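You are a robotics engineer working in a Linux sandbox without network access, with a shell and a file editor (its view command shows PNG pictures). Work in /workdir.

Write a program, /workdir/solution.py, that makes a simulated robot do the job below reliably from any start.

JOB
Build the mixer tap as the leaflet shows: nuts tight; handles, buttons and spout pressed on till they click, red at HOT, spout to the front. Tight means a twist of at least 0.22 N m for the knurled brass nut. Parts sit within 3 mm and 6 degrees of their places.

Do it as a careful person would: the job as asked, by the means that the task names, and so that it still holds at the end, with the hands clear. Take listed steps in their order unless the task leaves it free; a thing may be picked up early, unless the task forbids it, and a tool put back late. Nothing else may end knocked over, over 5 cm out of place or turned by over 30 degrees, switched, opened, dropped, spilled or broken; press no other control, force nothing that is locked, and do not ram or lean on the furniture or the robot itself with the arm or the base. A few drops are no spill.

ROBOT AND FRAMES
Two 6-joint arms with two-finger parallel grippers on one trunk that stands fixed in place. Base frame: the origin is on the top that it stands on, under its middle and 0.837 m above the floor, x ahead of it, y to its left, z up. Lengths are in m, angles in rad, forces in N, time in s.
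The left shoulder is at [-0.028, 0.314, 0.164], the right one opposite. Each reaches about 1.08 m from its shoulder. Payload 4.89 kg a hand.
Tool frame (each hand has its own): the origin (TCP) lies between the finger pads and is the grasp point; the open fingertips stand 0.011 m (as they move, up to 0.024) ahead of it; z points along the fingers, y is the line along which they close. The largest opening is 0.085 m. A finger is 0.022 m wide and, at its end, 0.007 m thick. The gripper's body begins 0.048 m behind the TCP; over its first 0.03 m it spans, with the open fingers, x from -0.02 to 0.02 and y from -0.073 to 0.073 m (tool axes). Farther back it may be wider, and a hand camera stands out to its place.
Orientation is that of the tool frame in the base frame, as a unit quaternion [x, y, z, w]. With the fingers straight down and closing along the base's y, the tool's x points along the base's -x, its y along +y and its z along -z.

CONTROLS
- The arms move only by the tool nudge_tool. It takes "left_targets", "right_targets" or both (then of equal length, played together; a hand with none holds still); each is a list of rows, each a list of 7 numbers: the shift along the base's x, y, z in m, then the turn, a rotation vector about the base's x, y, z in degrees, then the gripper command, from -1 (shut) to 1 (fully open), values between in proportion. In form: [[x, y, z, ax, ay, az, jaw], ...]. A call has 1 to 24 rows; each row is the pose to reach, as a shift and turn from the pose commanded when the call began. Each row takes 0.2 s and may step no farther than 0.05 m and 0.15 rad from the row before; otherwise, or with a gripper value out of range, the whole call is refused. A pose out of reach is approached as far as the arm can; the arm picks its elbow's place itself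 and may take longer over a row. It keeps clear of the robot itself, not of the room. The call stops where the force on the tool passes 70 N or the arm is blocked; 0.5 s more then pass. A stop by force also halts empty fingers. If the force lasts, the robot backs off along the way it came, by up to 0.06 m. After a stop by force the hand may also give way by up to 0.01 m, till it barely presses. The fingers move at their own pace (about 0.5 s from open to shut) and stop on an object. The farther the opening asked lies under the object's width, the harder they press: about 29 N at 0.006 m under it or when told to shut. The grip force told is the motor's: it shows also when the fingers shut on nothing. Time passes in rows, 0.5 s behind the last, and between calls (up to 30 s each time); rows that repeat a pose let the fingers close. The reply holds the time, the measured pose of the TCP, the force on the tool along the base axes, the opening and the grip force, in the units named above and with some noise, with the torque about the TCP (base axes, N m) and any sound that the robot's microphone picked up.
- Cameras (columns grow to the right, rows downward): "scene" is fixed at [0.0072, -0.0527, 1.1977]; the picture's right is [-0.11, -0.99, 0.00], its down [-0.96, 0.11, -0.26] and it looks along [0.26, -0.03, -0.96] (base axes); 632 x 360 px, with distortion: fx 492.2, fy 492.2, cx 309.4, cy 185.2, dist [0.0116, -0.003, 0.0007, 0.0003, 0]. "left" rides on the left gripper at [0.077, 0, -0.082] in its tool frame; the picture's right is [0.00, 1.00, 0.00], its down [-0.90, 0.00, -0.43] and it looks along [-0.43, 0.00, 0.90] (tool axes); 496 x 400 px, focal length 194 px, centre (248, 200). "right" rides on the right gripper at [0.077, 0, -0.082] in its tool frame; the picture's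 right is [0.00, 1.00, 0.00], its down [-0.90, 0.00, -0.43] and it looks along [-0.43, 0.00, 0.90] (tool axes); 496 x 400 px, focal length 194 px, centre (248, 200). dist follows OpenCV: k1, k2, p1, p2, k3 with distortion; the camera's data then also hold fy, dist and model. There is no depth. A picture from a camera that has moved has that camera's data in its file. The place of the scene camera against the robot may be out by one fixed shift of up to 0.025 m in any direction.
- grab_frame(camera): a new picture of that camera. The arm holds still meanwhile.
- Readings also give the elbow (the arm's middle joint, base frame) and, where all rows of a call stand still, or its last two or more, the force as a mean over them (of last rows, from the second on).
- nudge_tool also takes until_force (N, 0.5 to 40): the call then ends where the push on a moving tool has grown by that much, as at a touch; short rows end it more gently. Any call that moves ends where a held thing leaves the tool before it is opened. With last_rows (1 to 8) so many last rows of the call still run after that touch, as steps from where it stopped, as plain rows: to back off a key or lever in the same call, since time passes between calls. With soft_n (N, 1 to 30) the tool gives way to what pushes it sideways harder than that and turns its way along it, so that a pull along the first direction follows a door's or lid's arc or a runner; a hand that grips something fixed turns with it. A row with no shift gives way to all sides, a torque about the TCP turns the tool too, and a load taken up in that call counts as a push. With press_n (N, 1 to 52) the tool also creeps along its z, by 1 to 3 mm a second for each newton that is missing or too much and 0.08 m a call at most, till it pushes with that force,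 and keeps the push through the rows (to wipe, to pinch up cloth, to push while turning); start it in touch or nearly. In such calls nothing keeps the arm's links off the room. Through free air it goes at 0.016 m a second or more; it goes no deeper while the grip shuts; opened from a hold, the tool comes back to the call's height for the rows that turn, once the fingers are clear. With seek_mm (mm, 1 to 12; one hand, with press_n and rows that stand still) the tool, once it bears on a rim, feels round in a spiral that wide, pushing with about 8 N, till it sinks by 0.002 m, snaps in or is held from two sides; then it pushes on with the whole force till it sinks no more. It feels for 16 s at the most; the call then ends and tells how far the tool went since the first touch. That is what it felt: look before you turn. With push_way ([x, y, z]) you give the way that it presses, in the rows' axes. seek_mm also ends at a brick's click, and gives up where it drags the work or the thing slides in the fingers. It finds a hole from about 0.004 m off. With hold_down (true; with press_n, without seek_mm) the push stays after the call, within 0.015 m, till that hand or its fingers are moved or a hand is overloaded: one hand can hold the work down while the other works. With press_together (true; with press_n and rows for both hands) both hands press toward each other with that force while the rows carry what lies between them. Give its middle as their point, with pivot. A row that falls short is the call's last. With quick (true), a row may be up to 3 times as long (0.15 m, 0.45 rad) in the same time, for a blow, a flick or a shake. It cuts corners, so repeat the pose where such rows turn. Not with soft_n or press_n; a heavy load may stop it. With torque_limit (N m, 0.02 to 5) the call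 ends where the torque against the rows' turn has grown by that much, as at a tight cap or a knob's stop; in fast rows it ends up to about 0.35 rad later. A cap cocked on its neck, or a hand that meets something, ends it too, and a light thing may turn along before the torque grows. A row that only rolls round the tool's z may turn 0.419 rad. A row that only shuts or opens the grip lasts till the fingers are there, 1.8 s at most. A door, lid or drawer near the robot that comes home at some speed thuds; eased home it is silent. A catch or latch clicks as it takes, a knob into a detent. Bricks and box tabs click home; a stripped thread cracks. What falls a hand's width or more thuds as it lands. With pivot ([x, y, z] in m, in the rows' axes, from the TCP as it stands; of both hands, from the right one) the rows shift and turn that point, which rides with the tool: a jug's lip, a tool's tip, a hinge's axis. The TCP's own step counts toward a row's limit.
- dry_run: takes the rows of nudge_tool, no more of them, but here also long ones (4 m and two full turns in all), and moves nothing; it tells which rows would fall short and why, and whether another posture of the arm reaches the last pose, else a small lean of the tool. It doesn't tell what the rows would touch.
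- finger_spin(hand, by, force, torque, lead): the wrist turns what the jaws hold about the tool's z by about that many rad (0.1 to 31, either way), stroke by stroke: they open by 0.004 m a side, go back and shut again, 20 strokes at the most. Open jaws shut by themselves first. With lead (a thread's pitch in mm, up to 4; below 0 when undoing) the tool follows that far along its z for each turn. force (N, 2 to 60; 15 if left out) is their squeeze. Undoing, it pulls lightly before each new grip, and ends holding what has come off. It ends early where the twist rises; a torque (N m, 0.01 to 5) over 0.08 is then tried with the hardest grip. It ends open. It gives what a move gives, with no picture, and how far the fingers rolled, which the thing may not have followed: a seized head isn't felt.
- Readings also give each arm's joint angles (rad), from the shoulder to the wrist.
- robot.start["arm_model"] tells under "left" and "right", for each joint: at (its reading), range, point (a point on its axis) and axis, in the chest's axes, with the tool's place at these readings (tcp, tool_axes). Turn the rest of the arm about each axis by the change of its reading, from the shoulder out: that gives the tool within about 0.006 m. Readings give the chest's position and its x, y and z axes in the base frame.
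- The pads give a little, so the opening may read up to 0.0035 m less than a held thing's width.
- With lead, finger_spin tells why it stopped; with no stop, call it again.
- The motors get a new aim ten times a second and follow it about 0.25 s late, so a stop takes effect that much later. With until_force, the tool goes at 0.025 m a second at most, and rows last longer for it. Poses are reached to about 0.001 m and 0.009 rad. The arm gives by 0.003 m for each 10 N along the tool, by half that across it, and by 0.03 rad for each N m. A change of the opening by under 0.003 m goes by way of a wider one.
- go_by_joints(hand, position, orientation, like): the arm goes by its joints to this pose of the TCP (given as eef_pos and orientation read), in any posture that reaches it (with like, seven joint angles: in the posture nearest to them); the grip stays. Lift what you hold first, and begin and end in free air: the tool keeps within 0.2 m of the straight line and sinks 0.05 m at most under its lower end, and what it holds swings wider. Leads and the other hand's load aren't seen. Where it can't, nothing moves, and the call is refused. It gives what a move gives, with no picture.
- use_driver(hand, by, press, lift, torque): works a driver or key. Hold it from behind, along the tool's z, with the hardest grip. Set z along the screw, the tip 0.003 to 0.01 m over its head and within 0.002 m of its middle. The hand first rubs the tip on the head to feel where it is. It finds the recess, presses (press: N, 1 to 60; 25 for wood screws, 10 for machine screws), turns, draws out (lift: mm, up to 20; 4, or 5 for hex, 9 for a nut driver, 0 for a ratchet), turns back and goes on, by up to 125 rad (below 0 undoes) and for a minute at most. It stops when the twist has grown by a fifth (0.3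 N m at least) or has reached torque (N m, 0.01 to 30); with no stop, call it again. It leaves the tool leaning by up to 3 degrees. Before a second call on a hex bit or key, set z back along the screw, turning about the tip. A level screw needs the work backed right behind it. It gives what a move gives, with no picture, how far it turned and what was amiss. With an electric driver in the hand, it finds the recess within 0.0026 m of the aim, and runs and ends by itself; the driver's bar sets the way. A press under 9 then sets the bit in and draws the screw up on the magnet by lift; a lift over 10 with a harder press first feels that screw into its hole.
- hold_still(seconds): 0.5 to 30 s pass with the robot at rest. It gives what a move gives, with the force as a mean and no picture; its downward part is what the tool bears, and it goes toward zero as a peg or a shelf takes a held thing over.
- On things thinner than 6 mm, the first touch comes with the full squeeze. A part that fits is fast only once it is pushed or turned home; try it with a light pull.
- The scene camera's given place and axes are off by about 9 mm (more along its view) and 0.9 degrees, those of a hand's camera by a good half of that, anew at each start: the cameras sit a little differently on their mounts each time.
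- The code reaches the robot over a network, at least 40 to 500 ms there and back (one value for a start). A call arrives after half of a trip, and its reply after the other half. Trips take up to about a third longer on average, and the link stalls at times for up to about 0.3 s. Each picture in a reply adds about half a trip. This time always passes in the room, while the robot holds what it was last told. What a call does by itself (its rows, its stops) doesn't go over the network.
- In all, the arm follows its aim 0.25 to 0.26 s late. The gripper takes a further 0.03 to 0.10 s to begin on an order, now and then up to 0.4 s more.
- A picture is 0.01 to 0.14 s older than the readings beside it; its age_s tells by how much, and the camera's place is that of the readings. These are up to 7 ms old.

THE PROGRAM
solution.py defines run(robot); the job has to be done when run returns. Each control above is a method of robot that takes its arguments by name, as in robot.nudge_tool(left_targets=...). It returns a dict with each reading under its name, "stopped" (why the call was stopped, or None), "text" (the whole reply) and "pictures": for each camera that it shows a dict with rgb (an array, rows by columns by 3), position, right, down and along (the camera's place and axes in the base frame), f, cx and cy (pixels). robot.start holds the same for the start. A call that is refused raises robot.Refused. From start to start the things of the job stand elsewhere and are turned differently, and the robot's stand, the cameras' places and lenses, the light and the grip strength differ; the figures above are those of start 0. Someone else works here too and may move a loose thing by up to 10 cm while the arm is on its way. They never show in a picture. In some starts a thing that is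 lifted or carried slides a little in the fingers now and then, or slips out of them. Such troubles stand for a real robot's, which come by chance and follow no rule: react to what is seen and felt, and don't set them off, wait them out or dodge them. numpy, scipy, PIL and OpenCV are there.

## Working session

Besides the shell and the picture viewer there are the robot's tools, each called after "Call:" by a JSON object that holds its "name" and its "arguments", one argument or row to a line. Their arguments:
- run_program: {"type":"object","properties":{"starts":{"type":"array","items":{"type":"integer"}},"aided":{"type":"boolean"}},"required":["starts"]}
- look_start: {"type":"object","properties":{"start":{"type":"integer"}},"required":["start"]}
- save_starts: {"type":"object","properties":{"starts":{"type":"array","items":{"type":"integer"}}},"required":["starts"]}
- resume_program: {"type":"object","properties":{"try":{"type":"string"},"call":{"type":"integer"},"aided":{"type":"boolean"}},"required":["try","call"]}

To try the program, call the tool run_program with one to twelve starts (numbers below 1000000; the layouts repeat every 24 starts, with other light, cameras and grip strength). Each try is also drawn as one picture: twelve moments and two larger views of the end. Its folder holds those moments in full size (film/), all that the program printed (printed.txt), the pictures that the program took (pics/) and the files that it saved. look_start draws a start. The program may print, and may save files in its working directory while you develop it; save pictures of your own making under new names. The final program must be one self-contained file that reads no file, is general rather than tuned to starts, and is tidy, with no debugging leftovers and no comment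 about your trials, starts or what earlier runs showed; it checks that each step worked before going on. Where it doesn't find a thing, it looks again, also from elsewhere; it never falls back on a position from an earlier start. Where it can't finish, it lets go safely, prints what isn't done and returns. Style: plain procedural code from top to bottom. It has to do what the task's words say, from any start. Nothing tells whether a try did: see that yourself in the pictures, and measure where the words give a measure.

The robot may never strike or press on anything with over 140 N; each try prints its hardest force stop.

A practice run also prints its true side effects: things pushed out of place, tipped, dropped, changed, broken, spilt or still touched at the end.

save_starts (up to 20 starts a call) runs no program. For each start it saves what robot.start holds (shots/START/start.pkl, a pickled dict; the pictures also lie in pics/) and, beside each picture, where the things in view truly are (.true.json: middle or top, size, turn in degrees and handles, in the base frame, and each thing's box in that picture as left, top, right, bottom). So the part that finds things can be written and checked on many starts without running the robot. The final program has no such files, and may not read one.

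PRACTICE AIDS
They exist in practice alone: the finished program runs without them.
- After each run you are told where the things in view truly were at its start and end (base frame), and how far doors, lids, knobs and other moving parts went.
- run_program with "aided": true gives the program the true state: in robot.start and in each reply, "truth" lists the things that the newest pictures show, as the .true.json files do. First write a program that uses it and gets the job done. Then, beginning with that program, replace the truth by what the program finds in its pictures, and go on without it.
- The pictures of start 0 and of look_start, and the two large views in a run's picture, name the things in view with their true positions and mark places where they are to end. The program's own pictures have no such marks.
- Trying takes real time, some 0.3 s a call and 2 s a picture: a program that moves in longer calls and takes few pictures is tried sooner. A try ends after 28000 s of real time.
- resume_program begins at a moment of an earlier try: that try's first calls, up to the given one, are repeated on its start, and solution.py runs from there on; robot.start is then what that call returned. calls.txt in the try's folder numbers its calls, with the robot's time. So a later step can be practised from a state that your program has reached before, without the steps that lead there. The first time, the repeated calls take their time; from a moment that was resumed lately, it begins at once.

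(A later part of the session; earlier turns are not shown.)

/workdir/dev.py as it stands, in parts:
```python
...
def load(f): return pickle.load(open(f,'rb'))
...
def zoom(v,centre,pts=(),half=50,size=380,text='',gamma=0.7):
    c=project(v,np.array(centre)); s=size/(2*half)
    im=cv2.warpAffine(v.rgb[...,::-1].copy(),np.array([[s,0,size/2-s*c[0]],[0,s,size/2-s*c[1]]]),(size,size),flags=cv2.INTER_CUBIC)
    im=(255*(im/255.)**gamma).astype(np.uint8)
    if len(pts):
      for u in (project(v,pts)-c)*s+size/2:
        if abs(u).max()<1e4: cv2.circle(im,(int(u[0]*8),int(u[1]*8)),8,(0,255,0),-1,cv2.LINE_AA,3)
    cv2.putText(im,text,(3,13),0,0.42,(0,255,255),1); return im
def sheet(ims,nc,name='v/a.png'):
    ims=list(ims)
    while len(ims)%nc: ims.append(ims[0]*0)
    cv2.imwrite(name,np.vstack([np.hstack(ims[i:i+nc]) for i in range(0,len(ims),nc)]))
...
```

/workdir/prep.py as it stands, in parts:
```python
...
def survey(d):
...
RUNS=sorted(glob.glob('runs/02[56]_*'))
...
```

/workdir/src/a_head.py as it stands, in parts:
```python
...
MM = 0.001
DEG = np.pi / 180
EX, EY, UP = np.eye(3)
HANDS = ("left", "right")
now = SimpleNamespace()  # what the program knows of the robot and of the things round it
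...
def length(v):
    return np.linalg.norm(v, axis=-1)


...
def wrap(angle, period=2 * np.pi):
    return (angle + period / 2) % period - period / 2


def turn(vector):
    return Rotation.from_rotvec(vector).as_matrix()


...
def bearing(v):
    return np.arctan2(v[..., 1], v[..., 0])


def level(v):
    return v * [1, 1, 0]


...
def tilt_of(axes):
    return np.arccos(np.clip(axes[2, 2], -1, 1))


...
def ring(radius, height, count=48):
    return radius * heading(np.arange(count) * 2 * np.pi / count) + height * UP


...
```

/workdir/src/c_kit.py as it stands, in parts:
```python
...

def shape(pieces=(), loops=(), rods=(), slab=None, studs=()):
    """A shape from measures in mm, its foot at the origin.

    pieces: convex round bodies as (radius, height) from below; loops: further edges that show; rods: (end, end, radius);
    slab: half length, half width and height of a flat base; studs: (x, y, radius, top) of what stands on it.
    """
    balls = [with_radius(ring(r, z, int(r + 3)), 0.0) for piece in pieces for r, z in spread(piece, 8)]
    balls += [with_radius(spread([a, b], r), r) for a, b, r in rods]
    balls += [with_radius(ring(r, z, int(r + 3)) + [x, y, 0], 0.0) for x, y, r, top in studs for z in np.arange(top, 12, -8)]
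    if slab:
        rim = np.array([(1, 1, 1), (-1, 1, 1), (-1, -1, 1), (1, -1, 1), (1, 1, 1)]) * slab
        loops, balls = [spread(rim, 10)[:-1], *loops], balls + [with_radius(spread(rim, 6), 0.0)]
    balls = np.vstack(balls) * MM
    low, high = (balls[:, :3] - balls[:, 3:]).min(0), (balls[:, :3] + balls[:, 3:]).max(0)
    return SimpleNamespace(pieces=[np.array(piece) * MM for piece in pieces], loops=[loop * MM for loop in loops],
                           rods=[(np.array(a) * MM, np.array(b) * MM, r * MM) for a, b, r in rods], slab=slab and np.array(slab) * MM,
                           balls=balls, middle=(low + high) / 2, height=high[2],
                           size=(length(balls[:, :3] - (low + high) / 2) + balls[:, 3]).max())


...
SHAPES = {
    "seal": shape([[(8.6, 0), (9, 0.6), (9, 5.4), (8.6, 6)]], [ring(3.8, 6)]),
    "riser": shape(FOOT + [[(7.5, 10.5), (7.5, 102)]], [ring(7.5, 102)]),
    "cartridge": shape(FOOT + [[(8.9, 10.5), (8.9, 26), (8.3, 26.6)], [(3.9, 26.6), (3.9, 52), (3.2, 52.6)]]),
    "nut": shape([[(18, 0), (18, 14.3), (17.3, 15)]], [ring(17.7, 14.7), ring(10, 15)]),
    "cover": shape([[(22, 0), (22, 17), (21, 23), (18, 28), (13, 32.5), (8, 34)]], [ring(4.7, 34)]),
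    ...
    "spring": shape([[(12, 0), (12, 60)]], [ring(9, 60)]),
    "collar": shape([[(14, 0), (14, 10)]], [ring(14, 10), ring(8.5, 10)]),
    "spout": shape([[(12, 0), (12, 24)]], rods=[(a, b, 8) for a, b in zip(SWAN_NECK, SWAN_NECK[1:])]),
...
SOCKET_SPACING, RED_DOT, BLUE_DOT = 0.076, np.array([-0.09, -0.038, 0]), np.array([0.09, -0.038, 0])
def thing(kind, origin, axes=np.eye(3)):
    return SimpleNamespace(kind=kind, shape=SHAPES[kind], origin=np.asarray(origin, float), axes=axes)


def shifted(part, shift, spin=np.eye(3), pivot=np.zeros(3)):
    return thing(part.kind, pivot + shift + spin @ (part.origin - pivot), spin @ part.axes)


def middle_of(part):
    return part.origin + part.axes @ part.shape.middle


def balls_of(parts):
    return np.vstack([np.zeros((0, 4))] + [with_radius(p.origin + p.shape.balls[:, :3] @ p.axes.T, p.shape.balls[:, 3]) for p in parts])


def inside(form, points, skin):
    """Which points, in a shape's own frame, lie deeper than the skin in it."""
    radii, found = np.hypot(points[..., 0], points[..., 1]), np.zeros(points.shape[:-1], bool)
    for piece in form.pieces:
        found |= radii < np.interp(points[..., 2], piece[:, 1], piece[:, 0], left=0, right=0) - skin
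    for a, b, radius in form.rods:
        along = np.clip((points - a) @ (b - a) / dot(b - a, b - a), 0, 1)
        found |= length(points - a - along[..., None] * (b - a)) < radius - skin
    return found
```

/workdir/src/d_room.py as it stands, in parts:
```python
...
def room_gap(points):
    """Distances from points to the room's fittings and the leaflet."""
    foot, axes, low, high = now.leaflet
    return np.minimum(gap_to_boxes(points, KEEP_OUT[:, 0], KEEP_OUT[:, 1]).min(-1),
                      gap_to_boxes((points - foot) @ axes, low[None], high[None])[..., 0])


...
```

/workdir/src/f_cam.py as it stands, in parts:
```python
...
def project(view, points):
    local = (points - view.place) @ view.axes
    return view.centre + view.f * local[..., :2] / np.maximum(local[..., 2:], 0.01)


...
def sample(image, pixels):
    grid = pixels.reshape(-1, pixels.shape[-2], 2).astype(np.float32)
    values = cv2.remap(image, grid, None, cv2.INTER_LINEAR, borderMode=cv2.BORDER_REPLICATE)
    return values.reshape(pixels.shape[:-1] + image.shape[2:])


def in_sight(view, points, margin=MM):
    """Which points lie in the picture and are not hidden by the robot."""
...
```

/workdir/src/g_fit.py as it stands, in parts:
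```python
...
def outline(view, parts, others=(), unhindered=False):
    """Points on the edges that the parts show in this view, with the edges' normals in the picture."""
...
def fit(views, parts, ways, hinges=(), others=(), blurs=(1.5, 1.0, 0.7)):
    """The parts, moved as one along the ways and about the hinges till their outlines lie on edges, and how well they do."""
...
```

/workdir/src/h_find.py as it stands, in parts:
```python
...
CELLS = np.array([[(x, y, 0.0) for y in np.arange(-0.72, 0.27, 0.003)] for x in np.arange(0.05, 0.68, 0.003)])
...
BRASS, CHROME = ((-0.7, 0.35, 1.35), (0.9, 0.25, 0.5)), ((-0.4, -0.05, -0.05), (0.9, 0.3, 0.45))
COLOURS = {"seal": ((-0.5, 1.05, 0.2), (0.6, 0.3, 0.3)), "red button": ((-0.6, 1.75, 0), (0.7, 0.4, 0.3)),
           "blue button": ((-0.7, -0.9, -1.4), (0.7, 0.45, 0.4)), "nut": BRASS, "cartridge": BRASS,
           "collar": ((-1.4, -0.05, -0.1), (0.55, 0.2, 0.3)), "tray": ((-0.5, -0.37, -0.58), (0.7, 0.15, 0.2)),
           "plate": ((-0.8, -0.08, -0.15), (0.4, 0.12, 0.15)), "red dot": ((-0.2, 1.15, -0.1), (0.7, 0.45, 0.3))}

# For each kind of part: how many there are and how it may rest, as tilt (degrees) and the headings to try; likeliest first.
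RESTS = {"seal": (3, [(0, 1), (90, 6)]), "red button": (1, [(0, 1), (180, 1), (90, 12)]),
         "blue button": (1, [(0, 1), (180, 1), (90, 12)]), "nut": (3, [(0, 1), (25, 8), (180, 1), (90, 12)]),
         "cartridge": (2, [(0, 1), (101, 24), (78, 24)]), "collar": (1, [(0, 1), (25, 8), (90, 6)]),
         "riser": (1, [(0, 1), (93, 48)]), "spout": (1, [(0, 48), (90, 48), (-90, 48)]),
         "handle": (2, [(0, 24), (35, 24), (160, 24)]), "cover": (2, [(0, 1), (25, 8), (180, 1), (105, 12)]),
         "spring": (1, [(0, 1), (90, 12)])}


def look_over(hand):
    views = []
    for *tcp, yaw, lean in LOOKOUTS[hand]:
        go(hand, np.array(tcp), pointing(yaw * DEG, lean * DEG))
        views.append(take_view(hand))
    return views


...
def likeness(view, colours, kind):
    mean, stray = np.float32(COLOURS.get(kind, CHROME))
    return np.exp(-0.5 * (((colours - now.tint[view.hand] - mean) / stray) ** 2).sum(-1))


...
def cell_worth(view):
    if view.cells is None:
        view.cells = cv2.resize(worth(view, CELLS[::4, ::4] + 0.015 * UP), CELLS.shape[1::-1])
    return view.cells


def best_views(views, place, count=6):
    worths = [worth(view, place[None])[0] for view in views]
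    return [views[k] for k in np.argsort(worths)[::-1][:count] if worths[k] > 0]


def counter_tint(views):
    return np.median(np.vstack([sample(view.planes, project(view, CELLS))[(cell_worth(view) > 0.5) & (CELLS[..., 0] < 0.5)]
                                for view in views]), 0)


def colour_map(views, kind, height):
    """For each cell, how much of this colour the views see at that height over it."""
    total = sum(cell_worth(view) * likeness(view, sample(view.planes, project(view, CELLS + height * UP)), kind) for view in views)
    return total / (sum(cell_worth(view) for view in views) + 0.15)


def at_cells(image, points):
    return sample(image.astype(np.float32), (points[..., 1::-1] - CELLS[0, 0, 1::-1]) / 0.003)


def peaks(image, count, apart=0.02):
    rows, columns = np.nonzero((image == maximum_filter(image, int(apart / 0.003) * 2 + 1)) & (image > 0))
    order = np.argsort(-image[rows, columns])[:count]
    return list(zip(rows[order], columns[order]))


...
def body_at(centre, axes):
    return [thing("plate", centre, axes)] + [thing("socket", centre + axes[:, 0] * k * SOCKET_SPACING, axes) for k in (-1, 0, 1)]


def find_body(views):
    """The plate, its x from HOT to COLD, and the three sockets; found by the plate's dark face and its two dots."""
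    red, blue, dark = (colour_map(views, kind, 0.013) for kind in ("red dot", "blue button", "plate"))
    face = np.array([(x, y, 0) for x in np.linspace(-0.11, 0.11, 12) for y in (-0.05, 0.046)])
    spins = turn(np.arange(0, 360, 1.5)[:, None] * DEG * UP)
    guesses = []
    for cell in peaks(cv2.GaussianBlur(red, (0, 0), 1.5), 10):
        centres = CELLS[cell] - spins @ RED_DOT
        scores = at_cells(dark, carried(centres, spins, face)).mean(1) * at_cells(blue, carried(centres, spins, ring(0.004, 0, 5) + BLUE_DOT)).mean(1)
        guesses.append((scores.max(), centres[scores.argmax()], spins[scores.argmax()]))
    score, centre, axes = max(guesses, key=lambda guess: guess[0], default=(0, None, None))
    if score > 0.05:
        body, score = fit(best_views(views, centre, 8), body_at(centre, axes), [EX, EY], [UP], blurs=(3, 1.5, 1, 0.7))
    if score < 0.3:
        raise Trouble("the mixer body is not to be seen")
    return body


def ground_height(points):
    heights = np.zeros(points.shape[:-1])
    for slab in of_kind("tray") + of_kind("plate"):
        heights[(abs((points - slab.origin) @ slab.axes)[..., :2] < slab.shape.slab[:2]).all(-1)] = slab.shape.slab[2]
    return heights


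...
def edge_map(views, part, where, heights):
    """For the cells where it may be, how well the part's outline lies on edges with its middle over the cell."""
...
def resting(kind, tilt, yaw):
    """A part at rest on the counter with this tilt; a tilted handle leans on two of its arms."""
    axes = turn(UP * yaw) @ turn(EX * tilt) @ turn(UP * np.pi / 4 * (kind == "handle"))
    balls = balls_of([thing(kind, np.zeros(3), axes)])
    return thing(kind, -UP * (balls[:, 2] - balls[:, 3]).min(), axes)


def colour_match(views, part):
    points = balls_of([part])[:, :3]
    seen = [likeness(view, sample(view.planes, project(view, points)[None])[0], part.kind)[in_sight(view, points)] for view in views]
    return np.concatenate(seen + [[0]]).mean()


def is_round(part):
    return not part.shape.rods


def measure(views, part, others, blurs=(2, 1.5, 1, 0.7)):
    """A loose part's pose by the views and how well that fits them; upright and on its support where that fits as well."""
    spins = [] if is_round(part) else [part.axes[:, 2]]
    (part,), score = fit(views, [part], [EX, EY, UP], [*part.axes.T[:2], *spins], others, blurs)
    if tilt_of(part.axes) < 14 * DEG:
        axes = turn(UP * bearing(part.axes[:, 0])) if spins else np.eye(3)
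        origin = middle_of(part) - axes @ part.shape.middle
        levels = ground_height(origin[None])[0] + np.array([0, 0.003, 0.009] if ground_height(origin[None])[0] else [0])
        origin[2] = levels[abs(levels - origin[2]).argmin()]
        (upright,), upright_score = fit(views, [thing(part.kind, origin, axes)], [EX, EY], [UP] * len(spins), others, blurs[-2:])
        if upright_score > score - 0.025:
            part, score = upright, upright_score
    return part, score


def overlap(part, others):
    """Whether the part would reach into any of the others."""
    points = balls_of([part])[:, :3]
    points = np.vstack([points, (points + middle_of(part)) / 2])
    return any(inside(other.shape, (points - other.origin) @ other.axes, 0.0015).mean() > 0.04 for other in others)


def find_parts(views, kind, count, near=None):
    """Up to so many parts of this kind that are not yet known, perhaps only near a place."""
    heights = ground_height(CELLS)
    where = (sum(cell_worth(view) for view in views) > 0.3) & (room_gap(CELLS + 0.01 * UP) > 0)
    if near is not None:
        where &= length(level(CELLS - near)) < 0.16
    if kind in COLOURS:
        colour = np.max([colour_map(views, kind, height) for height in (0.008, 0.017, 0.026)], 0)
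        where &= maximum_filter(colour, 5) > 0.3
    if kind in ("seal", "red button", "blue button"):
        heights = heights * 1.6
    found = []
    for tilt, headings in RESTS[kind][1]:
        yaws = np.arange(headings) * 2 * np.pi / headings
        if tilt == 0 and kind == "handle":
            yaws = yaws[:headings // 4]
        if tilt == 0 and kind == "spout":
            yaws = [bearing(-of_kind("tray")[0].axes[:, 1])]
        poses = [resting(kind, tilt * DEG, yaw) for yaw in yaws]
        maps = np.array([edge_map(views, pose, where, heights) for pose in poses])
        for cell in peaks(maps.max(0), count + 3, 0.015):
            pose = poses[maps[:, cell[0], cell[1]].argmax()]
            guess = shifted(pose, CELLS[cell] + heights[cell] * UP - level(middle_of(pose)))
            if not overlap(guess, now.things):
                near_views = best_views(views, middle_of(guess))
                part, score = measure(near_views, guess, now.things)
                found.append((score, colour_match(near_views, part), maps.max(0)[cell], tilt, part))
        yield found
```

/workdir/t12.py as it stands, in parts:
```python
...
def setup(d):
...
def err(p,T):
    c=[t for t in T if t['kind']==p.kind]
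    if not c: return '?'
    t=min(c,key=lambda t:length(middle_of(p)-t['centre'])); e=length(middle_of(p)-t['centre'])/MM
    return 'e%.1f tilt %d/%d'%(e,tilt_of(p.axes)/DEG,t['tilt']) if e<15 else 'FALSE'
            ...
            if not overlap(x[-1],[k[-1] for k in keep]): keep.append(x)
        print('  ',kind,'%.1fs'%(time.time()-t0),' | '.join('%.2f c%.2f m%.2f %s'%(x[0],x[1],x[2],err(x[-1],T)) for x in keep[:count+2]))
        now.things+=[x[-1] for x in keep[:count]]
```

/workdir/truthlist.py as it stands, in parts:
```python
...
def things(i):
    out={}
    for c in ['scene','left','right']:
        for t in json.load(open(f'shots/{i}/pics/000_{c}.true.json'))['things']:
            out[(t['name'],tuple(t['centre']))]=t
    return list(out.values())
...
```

```bash
cd /workdir && python3 - <<'E'
import re
s=open('src/h_find.py').read()
a=s.index('def colour_match'); b=s.index('def is_round')
s=s[:a]+'''def colour_match(views, part):
    points = balls_of([part])[:, :3]
    if is_round(part):
        points += 0.25 * (middle_of(part) - points)
    seen = [likeness(view, sample(view.planes, project(view, points)[None])[0], part.kind)[in_sight(view, points)] for view in views]
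    return np.concatenate(seen + [[0]]).mean()


'''+s[b:]
s=s.replace('''    if kind in ("seal", "red button", "blue button"):
        heights = heights * 1.6
''','''    if kind in ("seal", "red button", "blue button"):
        heights = heights * 1.8
    if kind in ("riser", "spout", "handle"):
        where &= ground_height(CELLS) == 0.01
''')
s=s.replace('''"cover": (2, [(0, 1), (25, 8), (180, 1), (105, 12)]),
         "spring": (1, [(0, 1), (90, 12)])}''','''"spring": (1, [(0, 1), (90, 17)]),
         "cover": (2, [(0, 1), (20, 8), (180, 1), (105, 12)])}''')
open('src/h_find.py','w').write(s)
E
cat > t14.py <<'E'
from t12 import *
for i in eval(sys.argv[1]):
    d=RUNS[i]; vs,T=setup(d); out=[]
    for kind,(count,rests) in RESTS.items():
        t0=time.time(); g=find_parts(vs,kind,count); f=next(g)
        lying=any(t['kind']==kind and t['tilt']>10 for t in T)
        if lying: f=next(g)
        if lying and kind=='cartridge': f=next(g)
        keep=[]
        for x in sorted(f,key=lambda x:-x[0]*min(1,x[1]*4)):
            if not overlap(x[-1],[k[-1] for k in keep]): keep.append(x)
        for x in keep:
            p=x[-1]; nv=best_views(vs,middle_of(p)); pts=balls_of([p])[:,:3]; pts+=0.25*(middle_of(p)-pts)*is_round(p)
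            col=np.vstack([(sample(v.planes,project(v,pts)[None])[0]-now.tint[v.hand])[in_sight(v,pts)] for v in nv]+[np.zeros((1,3))])
            out.append((kind,x[0],x[1],x[2],x[3],err(p,T),p.origin,p.axes,np.median(col,0),col.std(0),time.time()-t0))
        now.things+=[x[-1] for x in keep if err(x[-1],T)!='FALSE'][:count]
    pickle.dump(out,open(f'cache/det{i}.pk','wb')); print(i,flush=True)
E
export OMP_NUM_THREADS=1 OPENBLAS_NUM_THREADS=1; (time python3 t14.py "range(0,14,2)") > /tmp/a.txt 2>&1 & (time python3 t14.py "range(1,14,2)") > /tmp/b.txt 2>&1; wait; tail -4 /tmp/a.txt /tmp/b.txt
```

```text
tail: option used in invalid context -- 4
```

```bash
cd /workdir && tail -n 5 /tmp/a.txt; cat > t15.py <<'E'
from prep import *
R=[(i,)+x for i in range(14) if os.path.exists(f'cache/det{i}.pk') for x in load(f'cache/det{i}.pk')]
for k in RESTS:
    tr=[x for x in R if x[1]==k and x[6] not in('FALSE','?')]; fa=[x for x in R if x[1]==k and x[6]=='FALSE']
    if not tr: print(k,'none');continue
    print(k,len(tr),'of',14*RESTS[k][0],'t %.1f'%np.mean([x[-1] for x in tr]),'score',np.percentile([x[2] for x in tr],[0,10,50]),'col',np.percentile([x[3] for x in tr],[0,10,50]),'colour',np.percentile([x[9] for x in tr],[0,50,100],axis=0).T.round(2).tolist(),np.median([x[10] for x in tr],0))
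    print('    bad',[(x[0],x[6],round(float(x[2]),2)) for x in tr if float(x[6].split()[0][1:])>1.8 or abs(eval(x[6].split()[2].replace('/','-')))>5])
    print('    false',[(x[0],'%.2f c%.2f'%(x[2],x[3])) for x in sorted(fa,key=lambda x:-x[2]*min(1,x[3]/np.median([y[3] for y in tr])))[:6]])
E
python3 t15.py
```

```text
12

real	4m57.463s
user	4m44.422s
sys	0m1.337s
seal 30 of 42 t 2.2 score [0.8  0.82 0.84] col [0.58 0.61 0.67] colour [[-0.58, -0.34, -0.21], [1.04, 1.11, 1.15], [0.19, 0.29, 0.35]] [0.38 0.13 0.14]
    bad []
    false [(10, '0.75 c0.31'), (0, '0.73 c0.30'), (1, '0.69 c0.31'), (5, '0.68 c0.30'), (2, '0.68 c0.26'), (6, '0.67 c0.25')]
red button 10 of 14 t 1.2 score [0.87 0.88 0.9 ] col [0.46 0.52 0.58] colour [[-0.57, -0.36, -0.3], [1.52, 1.77, 1.86], [-0.16, -0.1, -0.05]] [0.38 0.39 0.13]
    bad [(2, 'e0.4 tilt 19/0', 0.9), (12, 'e1.6 tilt 19/0', 0.9)]
    false [(2, '0.80 c0.45'), (3, '0.75 c0.47'), (6, '0.78 c0.40'), (1, '0.81 c0.38'), (5, '0.74 c0.33'), (0, '0.68 c0.35')]
blue button 2 of 14 t 1.4 score [0.62 0.62 0.65] col [0.37 0.37 0.38] colour [[-0.09, -0.05, -0.02], [-0.64, -0.63, -0.62], [-1.09, -1.07, -1.06]] [0.46 0.27 0.29]
    bad [(0, 'e1.6 tilt 14/0', 0.69)]
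    false [(1, '0.79 c0.30'), (0, '0.71 c0.32')]
nut 30 of 42 t 2.4 score [0.74 0.78 0.84] col [0.38 0.52 0.74] colour [[-0.82, -0.4, 0.42], [0.21, 0.33, 0.37], [1.0, 1.25, 1.43]] [0.33 0.08 0.28]
    bad []
    false [(5, '0.40 c0.29'), (12, '0.37 c0.29'), (8, '0.38 c0.28')]
cartridge 20 of 28 t 4.5 score [0.55 0.62 0.71] col [0.51 0.56 0.7 ] colour [[-0.77, -0.51, -0.22], [0.3, 0.36, 0.4], [0.91, 1.18, 1.44]] [0.32 0.09 0.36]
    bad []
    false [(12, '0.46 c0.16'), (4, '0.50 c0.15'), (10, '0.54 c0.10'), (2, '0.47 c0.12'), (5, '0.46 c0.11'), (3, '0.57 c0.09')]
collar 10 of 14 t 2.3 score [0.7  0.7  0.75] col [0.28 0.37 0.54] colour [[-1.16, -0.97, -0.6], [-0.14, -0.01, 0.01], [-0.32, -0.03, -0.01]] [0.43 0.04 0.07]
    bad [(0, 'e0.4 tilt 15/0', 0.76), (1, 'e1.3 tilt 14/0', 0.7), (4, 'e1.4 tilt 37/0', 0.78), (6, 'e7.4 tilt 18/0', 0.71)]
    false [(1, '0.38 c0.74'), (1, '0.49 c0.41'), (5, '0.36 c0.35'), (5, '0.33 c0.37'), (2, '0.44 c0.25'), (8, '0.30 c0.33')]
riser 10 of 14 t 1.4 score [0.62 0.64 0.68] col [0.43 0.44 0.5 ] colour [[-0.52, -0.46, -0.38], [-0.24, -0.15, -0.13], [-0.48, -0.35, -0.3]] [0.36 0.24 0.36]
    bad []
    false [(3, '0.39 c0.77'), (4, '0.36 c0.62'), (12, '0.38 c0.45'), (2, '0.32 c0.50'), (0, '0.32 c0.76'), (2, '0.30 c0.48')]
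spout 7 of 14 t 3.1 score [0.6  0.62 0.66] col [0.62 0.62 0.65] colour [[-0.25, -0.23, -0.04], [-0.16, -0.13, -0.05], [-0.32, -0.25, -0.09]] [0.34 0.15 0.21]
    bad []
    false [(12, '0.50 c0.41'), (2, '0.31 c0.53'), (0, '0.27 c0.60'), (0, '0.32 c0.45'), (10, '0.33 c0.38'), (8, '0.28 c0.41')]
handle 20 of 28 t 6.9 score [0.47 0.54 0.58] col [0.73 0.73 0.76] colour [[-0.06, 0.08, 0.17], [-0.07, -0.05, -0.04], [-0.13, -0.08, -0.05]] [0.43 0.06 0.1 ]
    bad [(5, 'e2.5 tilt 0/0', 0.56), (6, 'e2.8 tilt 0/0', 0.62)]
    false [(3, '0.30 c0.77'), (10, '0.28 c0.81'), (1, '0.24 c0.68'), (0, '0.26 c0.54'), (12, '0.28 c0.51'), (2, '0.22 c0.62')]
spring 8 of 14 t 2.1 score [0.54 0.56 0.66] col [0.78 0.81 0.83] colour [[-0.51, -0.3, -0.15], [-0.0, 0.02, 0.03], [0.06, 0.09, 0.15]] [0.34 0.04 0.09]
    bad []
    false [(8, '0.50 c0.78'), (2, '0.56 c0.10'), (8, '0.54 c0.10'), (2, '0.59 c0.04'), (8, '0.57 c0.04'), (2, '0.54 c0.02')]
cover 19 of 28 t 2.7 score [0.5  0.54 0.59] col [0.79 0.81 0.84] colour [[-0.04, 0.0, 0.14], [-0.04, -0.01, 0.01], [-0.06, 0.01, 0.04]] [0.27 0.03 0.07]
    bad []
    false [(5, '0.69 c0.47')]
```

```bash
cd /workdir && tail -n 12 /tmp/b.txt; cat > t16.py <<'E'
from t12 import *
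ims=[]
for i,k in eval(sys.argv[1]):
    d=RUNS[i]; vs,out,T=survey(d)
    x=[x for x in load(f'cache/det{i}.pk') if x[0]==k and x[5]!='FALSE'][0]; p=thing(k,x[6],x[7])
    for v in best_views(vs,middle_of(p),4):
        ims.append(zoom(v,middle_of(p),outline(v,[p])[0],half=22,size=240,text=f'{i} {k} {x[5]}'))
sheet(ims,8)
E
python3 t16.py "[(0,'collar'),(1,'collar'),(4,'collar'),(6,'collar'),(2,'red button'),(0,'blue button'),(5,'handle'),(6,'handle')]"
```

```text
  File "/workdir/t14.py", line 3, in <module>
    d=RUNS[i]; vs,T=setup(d); out=[]
                    ~~~~~^^^
  File "/workdir/t12.py", line 10, in setup
    now.things=[find_tray(vs)]+find_body(vs)
                               ~~~~~~~~~^^^^
  File "<string>", line 849, in find_body
dev.Trouble: the mixer body is not to be seen

real	1m48.572s
user	1m41.468s
sys	0m1.315s
```

View /workdir/v/a.png

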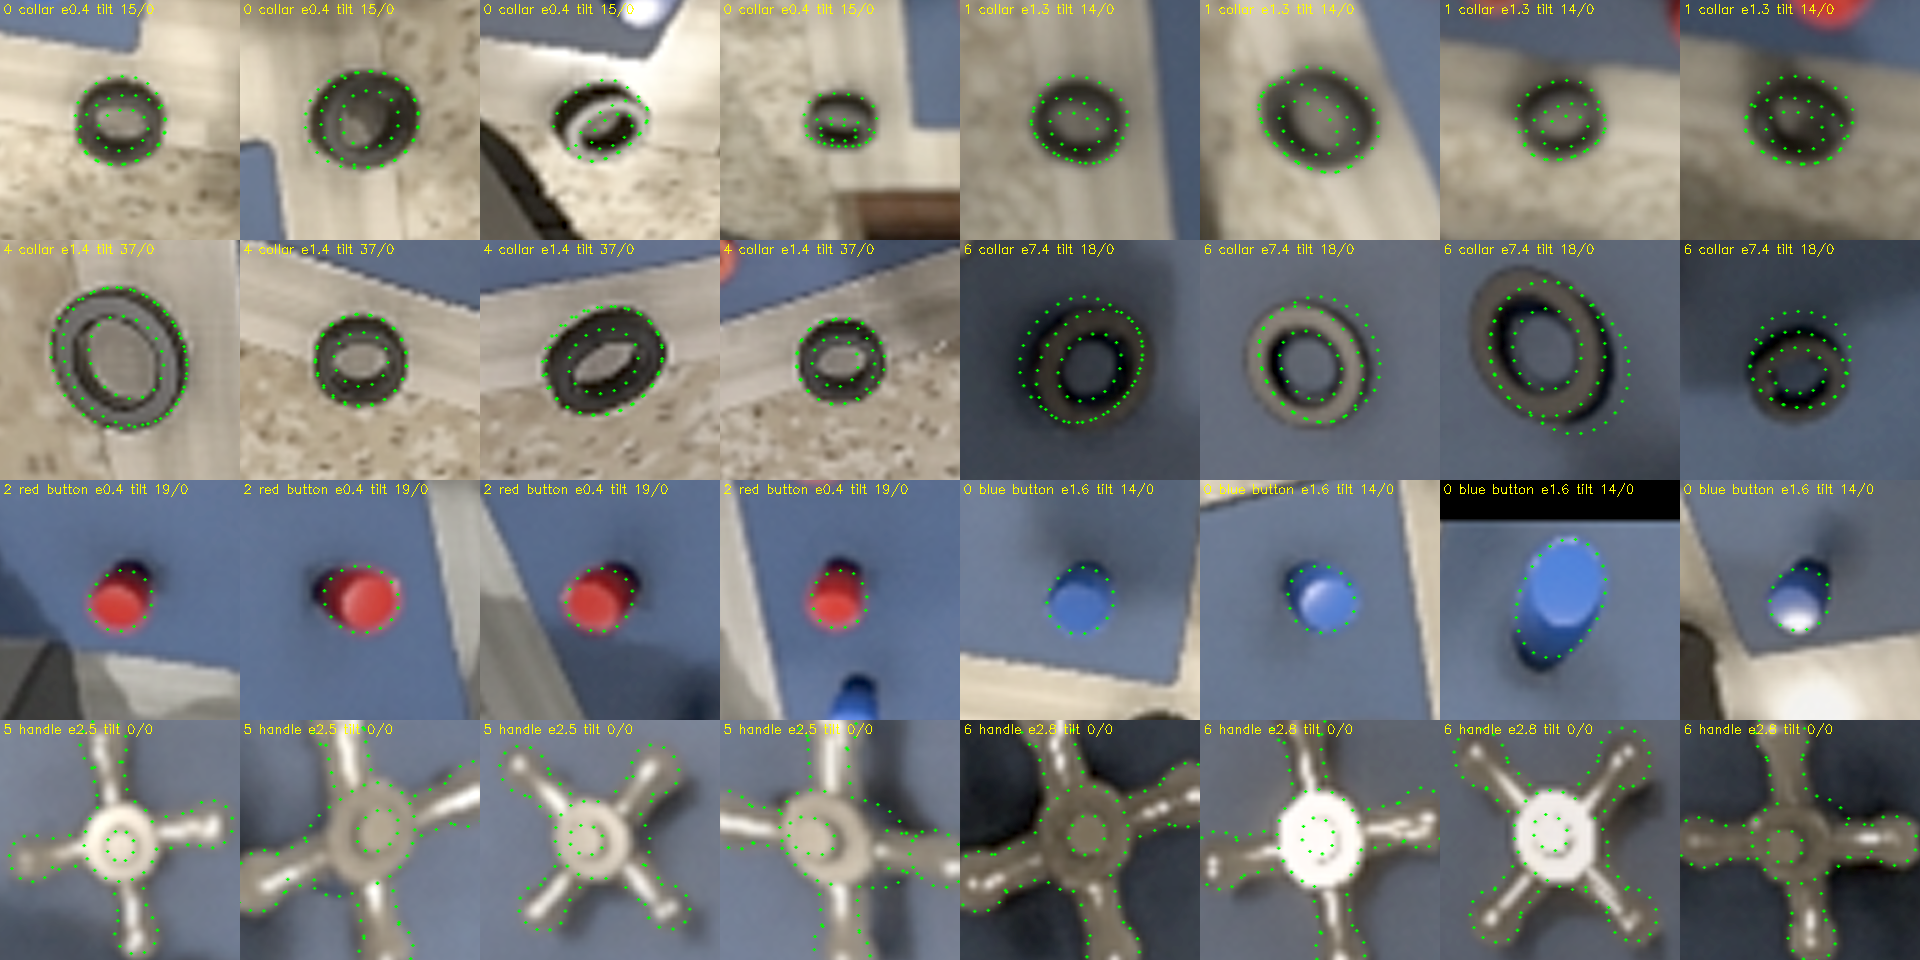

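```bash
cd /workdir && cat > t17.py <<'E'
from t12 import *
i=int(sys.argv[1]); d=RUNS[i]; vs,out,T=survey(d); print(d,[t for t in T if t['kind']=='plate'])
now.tint={h:counter_tint([v for v in vs if v.hand==h]) for h in HANDS}
tb=[t for t in T if t['kind']=='plate'][0]; c=np.array(tb['centre'])*[1,1,0]; A=Rz(tb['yaw'])
body=body_at(c,A); ims=[]
for v in best_views(vs,c,8): ims.append(zoom(v,c,outline(v,body)[0][::3],half=120,size=360))
sheet(ims,4)
for nm,p in (('red',RED_DOT),('blue',BLUE_DOT),('face',np.array([0.03,0.046,0])),('face',np.array([0.05,-0.05,0]))):
    P=c+A@p+0.013*UP
    print(nm,[ (sample(v.planes,project(v,P[None])[None])[0,0]-now.tint[v.hand]) for v in best_views(vs,P,5)])
red, blue, dark = (colour_map(vs, kind, 0.013) for kind in ("red dot", "blue button", "plate"))
print(at_cells(red,(c+A@RED_DOT)[None,None]),at_cells(blue,(c+A@BLUE_DOT)[None,None]),[ (CELLS[k][:2],red[k]) for k in peaks(cv2.GaussianBlur(red,(0,0),1.5),10)])
print(fit(best_views(vs, c, 8), body, [EX, EY], [UP], blurs=(3, 1.5, 1, 0.7))[1])
E
python3 t17.py 7
```

```text
runs/026_start250 [{'name': 'mixer body', 'centre': [0.329, 0.029, 0.028], 'size': [0.24, 0.11, 0.056], 'yaw': -178.0, 'tilt': 0, 'foot_top_z': [0.0, 0.056], 'kind': 'plate'}]
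red [array([-0.4 ,  1.62, -0.05], dtype=float32), array([-1.34,  1.84,  0.17], dtype=float32), array([-0.64,  1.91,  0.04], dtype=float32), array([-1.31,  0.57,  1.36], dtype=float32), array([-0.59,  0.39,  1.61], dtype=float32)]
blue [array([-0.14, -0.75, -1.17], dtype=float32), array([-0.08, -0.64, -1.11], dtype=float32), array([-0.26, -0.77, -1.18], dtype=float32), array([-0.72,  0.43,  1.2 ], dtype=float32), array([ 0.25, -0.07, -0.24], dtype=float32)]
face [array([-1.22, -0.08, -0.09], dtype=float32), array([-0.25, -0.09, -0.19], dtype=float32), array([-0.18, -0.09, -0.16], dtype=float32), array([-1.17, -0.07, -0.1 ], dtype=float32), array([-0.71, -0.06, -0.14], dtype=float32)]
face [array([-0.62, -0.08, -0.16], dtype=float32), array([-1.19, -0.04, -0.08], dtype=float32), array([-1.29, -0.04, -0.07], dtype=float32), array([-0.44, -0.07, -0.14], dtype=float32), array([-0.42, -0.06, -0.15], dtype=float32)]
[[0.17]] [[0.24]] [(array([0.21, 0.21]), np.float64(0.39695790385811386)), (array([0.23, 0.24]), np.float64(0.36188872351204365)), (array([0.24, 0.21]), np.float64(0.415089725484525)), (array([0.23, 0.27]), np.float64(0.35878155140337387)), (array([0.28, 0.24]), np.float64(0.34608373494415146)), (array([ 0.24, -0.36]), np.float64(0.47554886156714193)), (array([0.28, 0.21]), np.float64(0.38321549947518535)), (array([ 0.24, -0.24]), np.float64(0.36446193266834837)), (array([ 0.24, -0.3 ]), np.float64(0.4027650522718155)), (array([0.33, 0.25]), np.float64(0.278044130225459))]
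0.728926810220847
```

View /workdir/v/a.png

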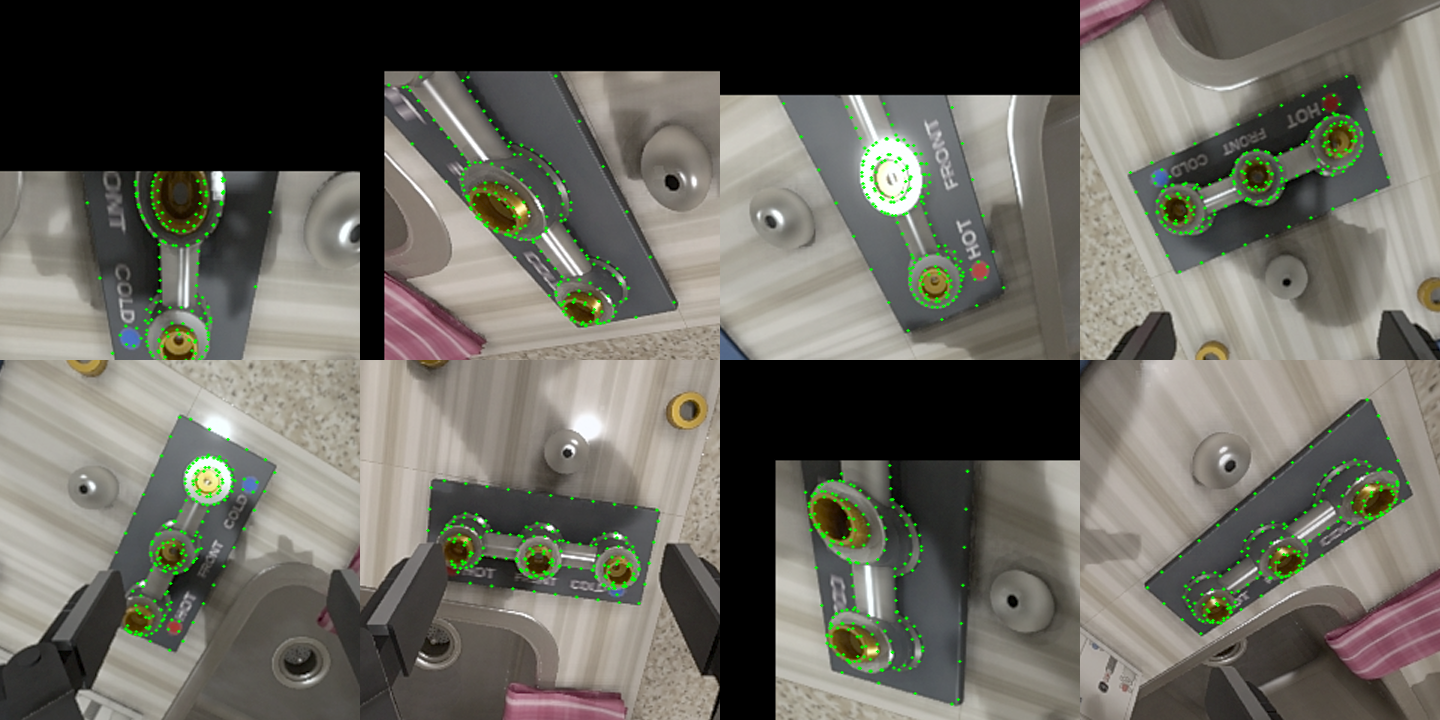

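```bash
cd /workdir && python3 - <<'E'
s=open('src/h_find.py').read()
a=s.index('COLOURS = {'); b=s.index('# For each kind of part')
s=s[:a]+'''COLOURS = {"seal": ((-0.4, 1.1, 0.28), (0.7, 0.25, 0.22)), "red button": ((-0.4, 1.8, -0.1), (0.7, 0.35, 0.25)),
           "blue button": ((-0.2, -0.72, -1.15), (0.8, 0.28, 0.3)), "nut": BRASS, "cartridge": BRASS,
           "collar": ((-1.3, -0.03, -0.08), (0.6, 0.2, 0.3)), "tray": ((-0.5, -0.37, -0.58), (0.7, 0.15, 0.2)),
           "plate": ((-0.75, -0.08, -0.15), (0.5, 0.12, 0.15)), "red dot": ((-0.5, 1.5, 0), (0.8, 0.45, 0.3))}

'''+s[b:]
s=s.replace("for cell in peaks(cv2.GaussianBlur(red, (0, 0), 1.5), 10):","for cell in peaks(cv2.GaussianBlur(red, (0, 0), 1.5), 40):")
s=s.replace("guesses.append((scores.max(), centres","guesses.append((scores.max() * min(red[cell], 0.15), centres")
s=s.replace("    if score > 0.05:\n","    if score > 0.002:\n")
a=s.index('def measure'); b=s.index('def overlap')
s=s[:a]+'''def measure(views, part, others, blurs=(2, 1.5, 1, 0.7)):
    """A loose part's pose by the views and how well that fits them; upright and on its support where that fits as well."""
    spins = [] if is_round(part) else [part.axes[:, 2]]
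    (free,), score = fit(views, [part], [EX, EY, UP], [*part.axes.T[:2], *spins], others, blurs)
    choices = [(score - 0.04, free)]
    if min(tilt_of(part.axes), tilt_of(free.axes)) < 20 * DEG:
        axes = turn(UP * bearing(free.axes[:, 0])) if spins else np.eye(3)
        origin = level(middle_of(free) - axes @ part.shape.middle)
        ground = ground_height(origin[None])[0]
        for height in {ground, ground * (1.9 if part.kind in ON_PEDESTALS else 1)}:
            (upright,), score = fit(views, [thing(part.kind, origin + height * UP, axes)], [EX, EY], [UP] * len(spins), others, blurs[-3:])
            choices.append((score, upright))
    score, part = max(choices, key=lambda choice: choice[0])
    return part, score


'''+s[b:]
a=s.index('def find_parts')
s=s[:a]+'''def sureness(views, part, score):
    """Over 1 where both the edges and the colour speak for the part."""
    edges, colour = LEAST_LIKENESS[part.kind]
    return score / edges * min(1, colour_match(views, part) / colour) ** 2


def candidates(views, kind, count, where, tilt, headings):
    """Likely poses of parts that rest with this tilt, each with its sureness."""
    heights = ground_height(CELLS) * (1.8 if kind in ON_PEDESTALS else 1)
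    yaws = np.arange(headings) * 2 * np.pi / headings
    if tilt == 0 and kind == "handle":
        yaws = yaws[:headings // 4]
    poses = [resting(kind, tilt * DEG, yaw) for yaw in yaws]
    maps, found = np.array([edge_map(views, pose, where, heights) for pose in poses]), []
    guesses = [(poses[maps[:, cell[0], cell[1]].argmax()], cell) for cell in peaks(maps.max(0), count + 12, 0.015)]
    guesses = [shifted(pose, CELLS[cell] + heights[cell] * UP - level(middle_of(pose))) for pose, cell in guesses]
    guesses = [guess for guess in guesses if not overlap(guess, now.things)
               and colour_match(best_views(views, middle_of(guess)), guess) > 0.5 * LEAST_LIKENESS[kind][1]]
    for guess in guesses[:count + 2]:
        near = best_views(views, middle_of(guess))
        part, score = measure(near, guess, now.things)
        found.append((sureness(near, part, score), part))
    return found


def find_parts(views, kind, count, near=None):
    """Up to so many parts of this kind that are not yet known, perhaps only near a place."""
    where = (sum(cell_worth(view) for view in views) > 0.3) & (room_gap(CELLS + 0.01 * UP) > 0)
    if near is not None:
        where &= length(level(CELLS - near)) < 0.16
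    if kind in COLOURS:
        where &= maximum_filter(np.max([colour_map(views, kind, height) for height in (0.008, 0.017, 0.026)], 0), 5) > 0.3
    searches = [(where, *rest) for rest in RESTS[kind][1]]
    if kind in ("riser", "spout", "handle"):
        searches.insert(0, (where & (ground_height(CELLS) == SHAPES["tray"].slab[2]), *RESTS[kind][1][0]))
    found = []
    for search in searches:
        found += candidates(views, kind, count, *search)
        chosen = []
        for sure, part in sorted(found, key=lambda pair: -pair[0]):
            if sure > 1 and len(chosen) < count and not overlap(part, now.things + chosen):
                chosen.append(part)
                part.sure = sure
        if len(chosen) == count and chosen[-1].sure > 1.15:
            break
    return chosen
'''
s=s.replace('''

def look_over''','''ON_PEDESTALS = ("seal", "red button", "blue button")
LEAST_LIKENESS = {"seal": (0.6, 0.4), "red button": (0.6, 0.3), "blue button": (0.5, 0.25), "nut": (0.58, 0.3), "cartridge": (0.45, 0.35),
                  "collar": (0.55, 0.25), "riser": (0.46, 0.35), "spout": (0.48, 0.5), "handle": (0.39, 0.6), "spring": (0.46, 0.65),
                  "cover": (0.42, 0.7)}  # of a part's edges and of its colour


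def look_over''',1)
s=s.replace('"spout": (1, [(0, 48),','"spout": (1, [(0, 36),')
open('src/h_find.py','w').write(s)
s=open('src/c_kit.py').read()
s=s.replace("def shape(pieces=(), loops=(), rods=(), slab=None, studs=()):","def shape(pieces=(), loops=(), rods=(), slab=None, studs=(), bore=-1):")
s=s.replace("(x, y, radius, top) of what stands on it.","(x, y, radius, top) of what stands on it;\n    bore: the radius of a hole right through it.")
s=s.replace("balls=balls, middle","bore=bore * MM, balls=balls, middle")
s=s.replace("[ring(17.7, 14.7), ring(10, 15)])","[ring(17.7, 14.7), ring(10, 15)])")
s=s.replace("[ring(14, 10), ring(8.5, 10)])","[ring(14, 10), ring(8.5, 10), ring(8.5, 0)], bore=8.5)")
s=s.replace("    for a, b, radius in form.rods:\n        along","    found &= radii > form.bore + skin\n    for a, b, radius in form.rods:\n        along")
open('src/c_kit.py','w').write(s)
E
cat > t14.py <<'E'
from t12 import *
for i in eval(sys.argv[1]):
    d=RUNS[i]; t0=time.time(); vs,T=setup(d); b=now.things[1]; tb=[t for t in T if t['kind']=='plate'][0]; o=[]
    for kind,(count,rests) in RESTS.items():
        t1=time.time(); f=find_parts(vs,kind,count); now.things+=f
        o.append('%s %ds'%(kind[:4],time.time()-t1)+(' MISSING' if len(f)<count else '')+''.join(' %.2f'%p.sure+(lambda e:'' if e=='?' or e!='FALSE' and float(e.split()[0][1:])<1.8 and abs(eval(e.split()[2].replace('/','-')))<5 else '('+e+')')(err(p,T)) for p in f))
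    pickle.dump([(p.kind,p.origin,p.axes) for p in now.things]+[now.leaflet],open(f'cache/things{i}.pk','wb'))
    print(i,d[9:],'%ds'%(time.time()-t0),'body',(b.origin-tb['centre'])[:2]/MM,'%.1f'%(wrap(bearing(b.axes[:,0])-tb['yaw']*DEG)/DEG),'|'.join(o),flush=True)
E
cat > par.sh <<'E'
#!/bin/bash
# ./par.sh script N
export OMP_NUM_THREADS=1 OPENBLAS_NUM_THREADS=1
python3 $1 "range(0,$2,2)" $3 > /tmp/a.txt 2>&1 & python3 $1 "range(1,$2,2)" $3 > /tmp/b.txt 2>&1; wait; cat /tmp/a.txt /tmp/b.txt
E
chmod +x par.sh; ./par.sh t14.py 14
```

```text
Still running in the background as job /tmp/bash_jobs.1000/b56524b416cd (pid 4875).
```

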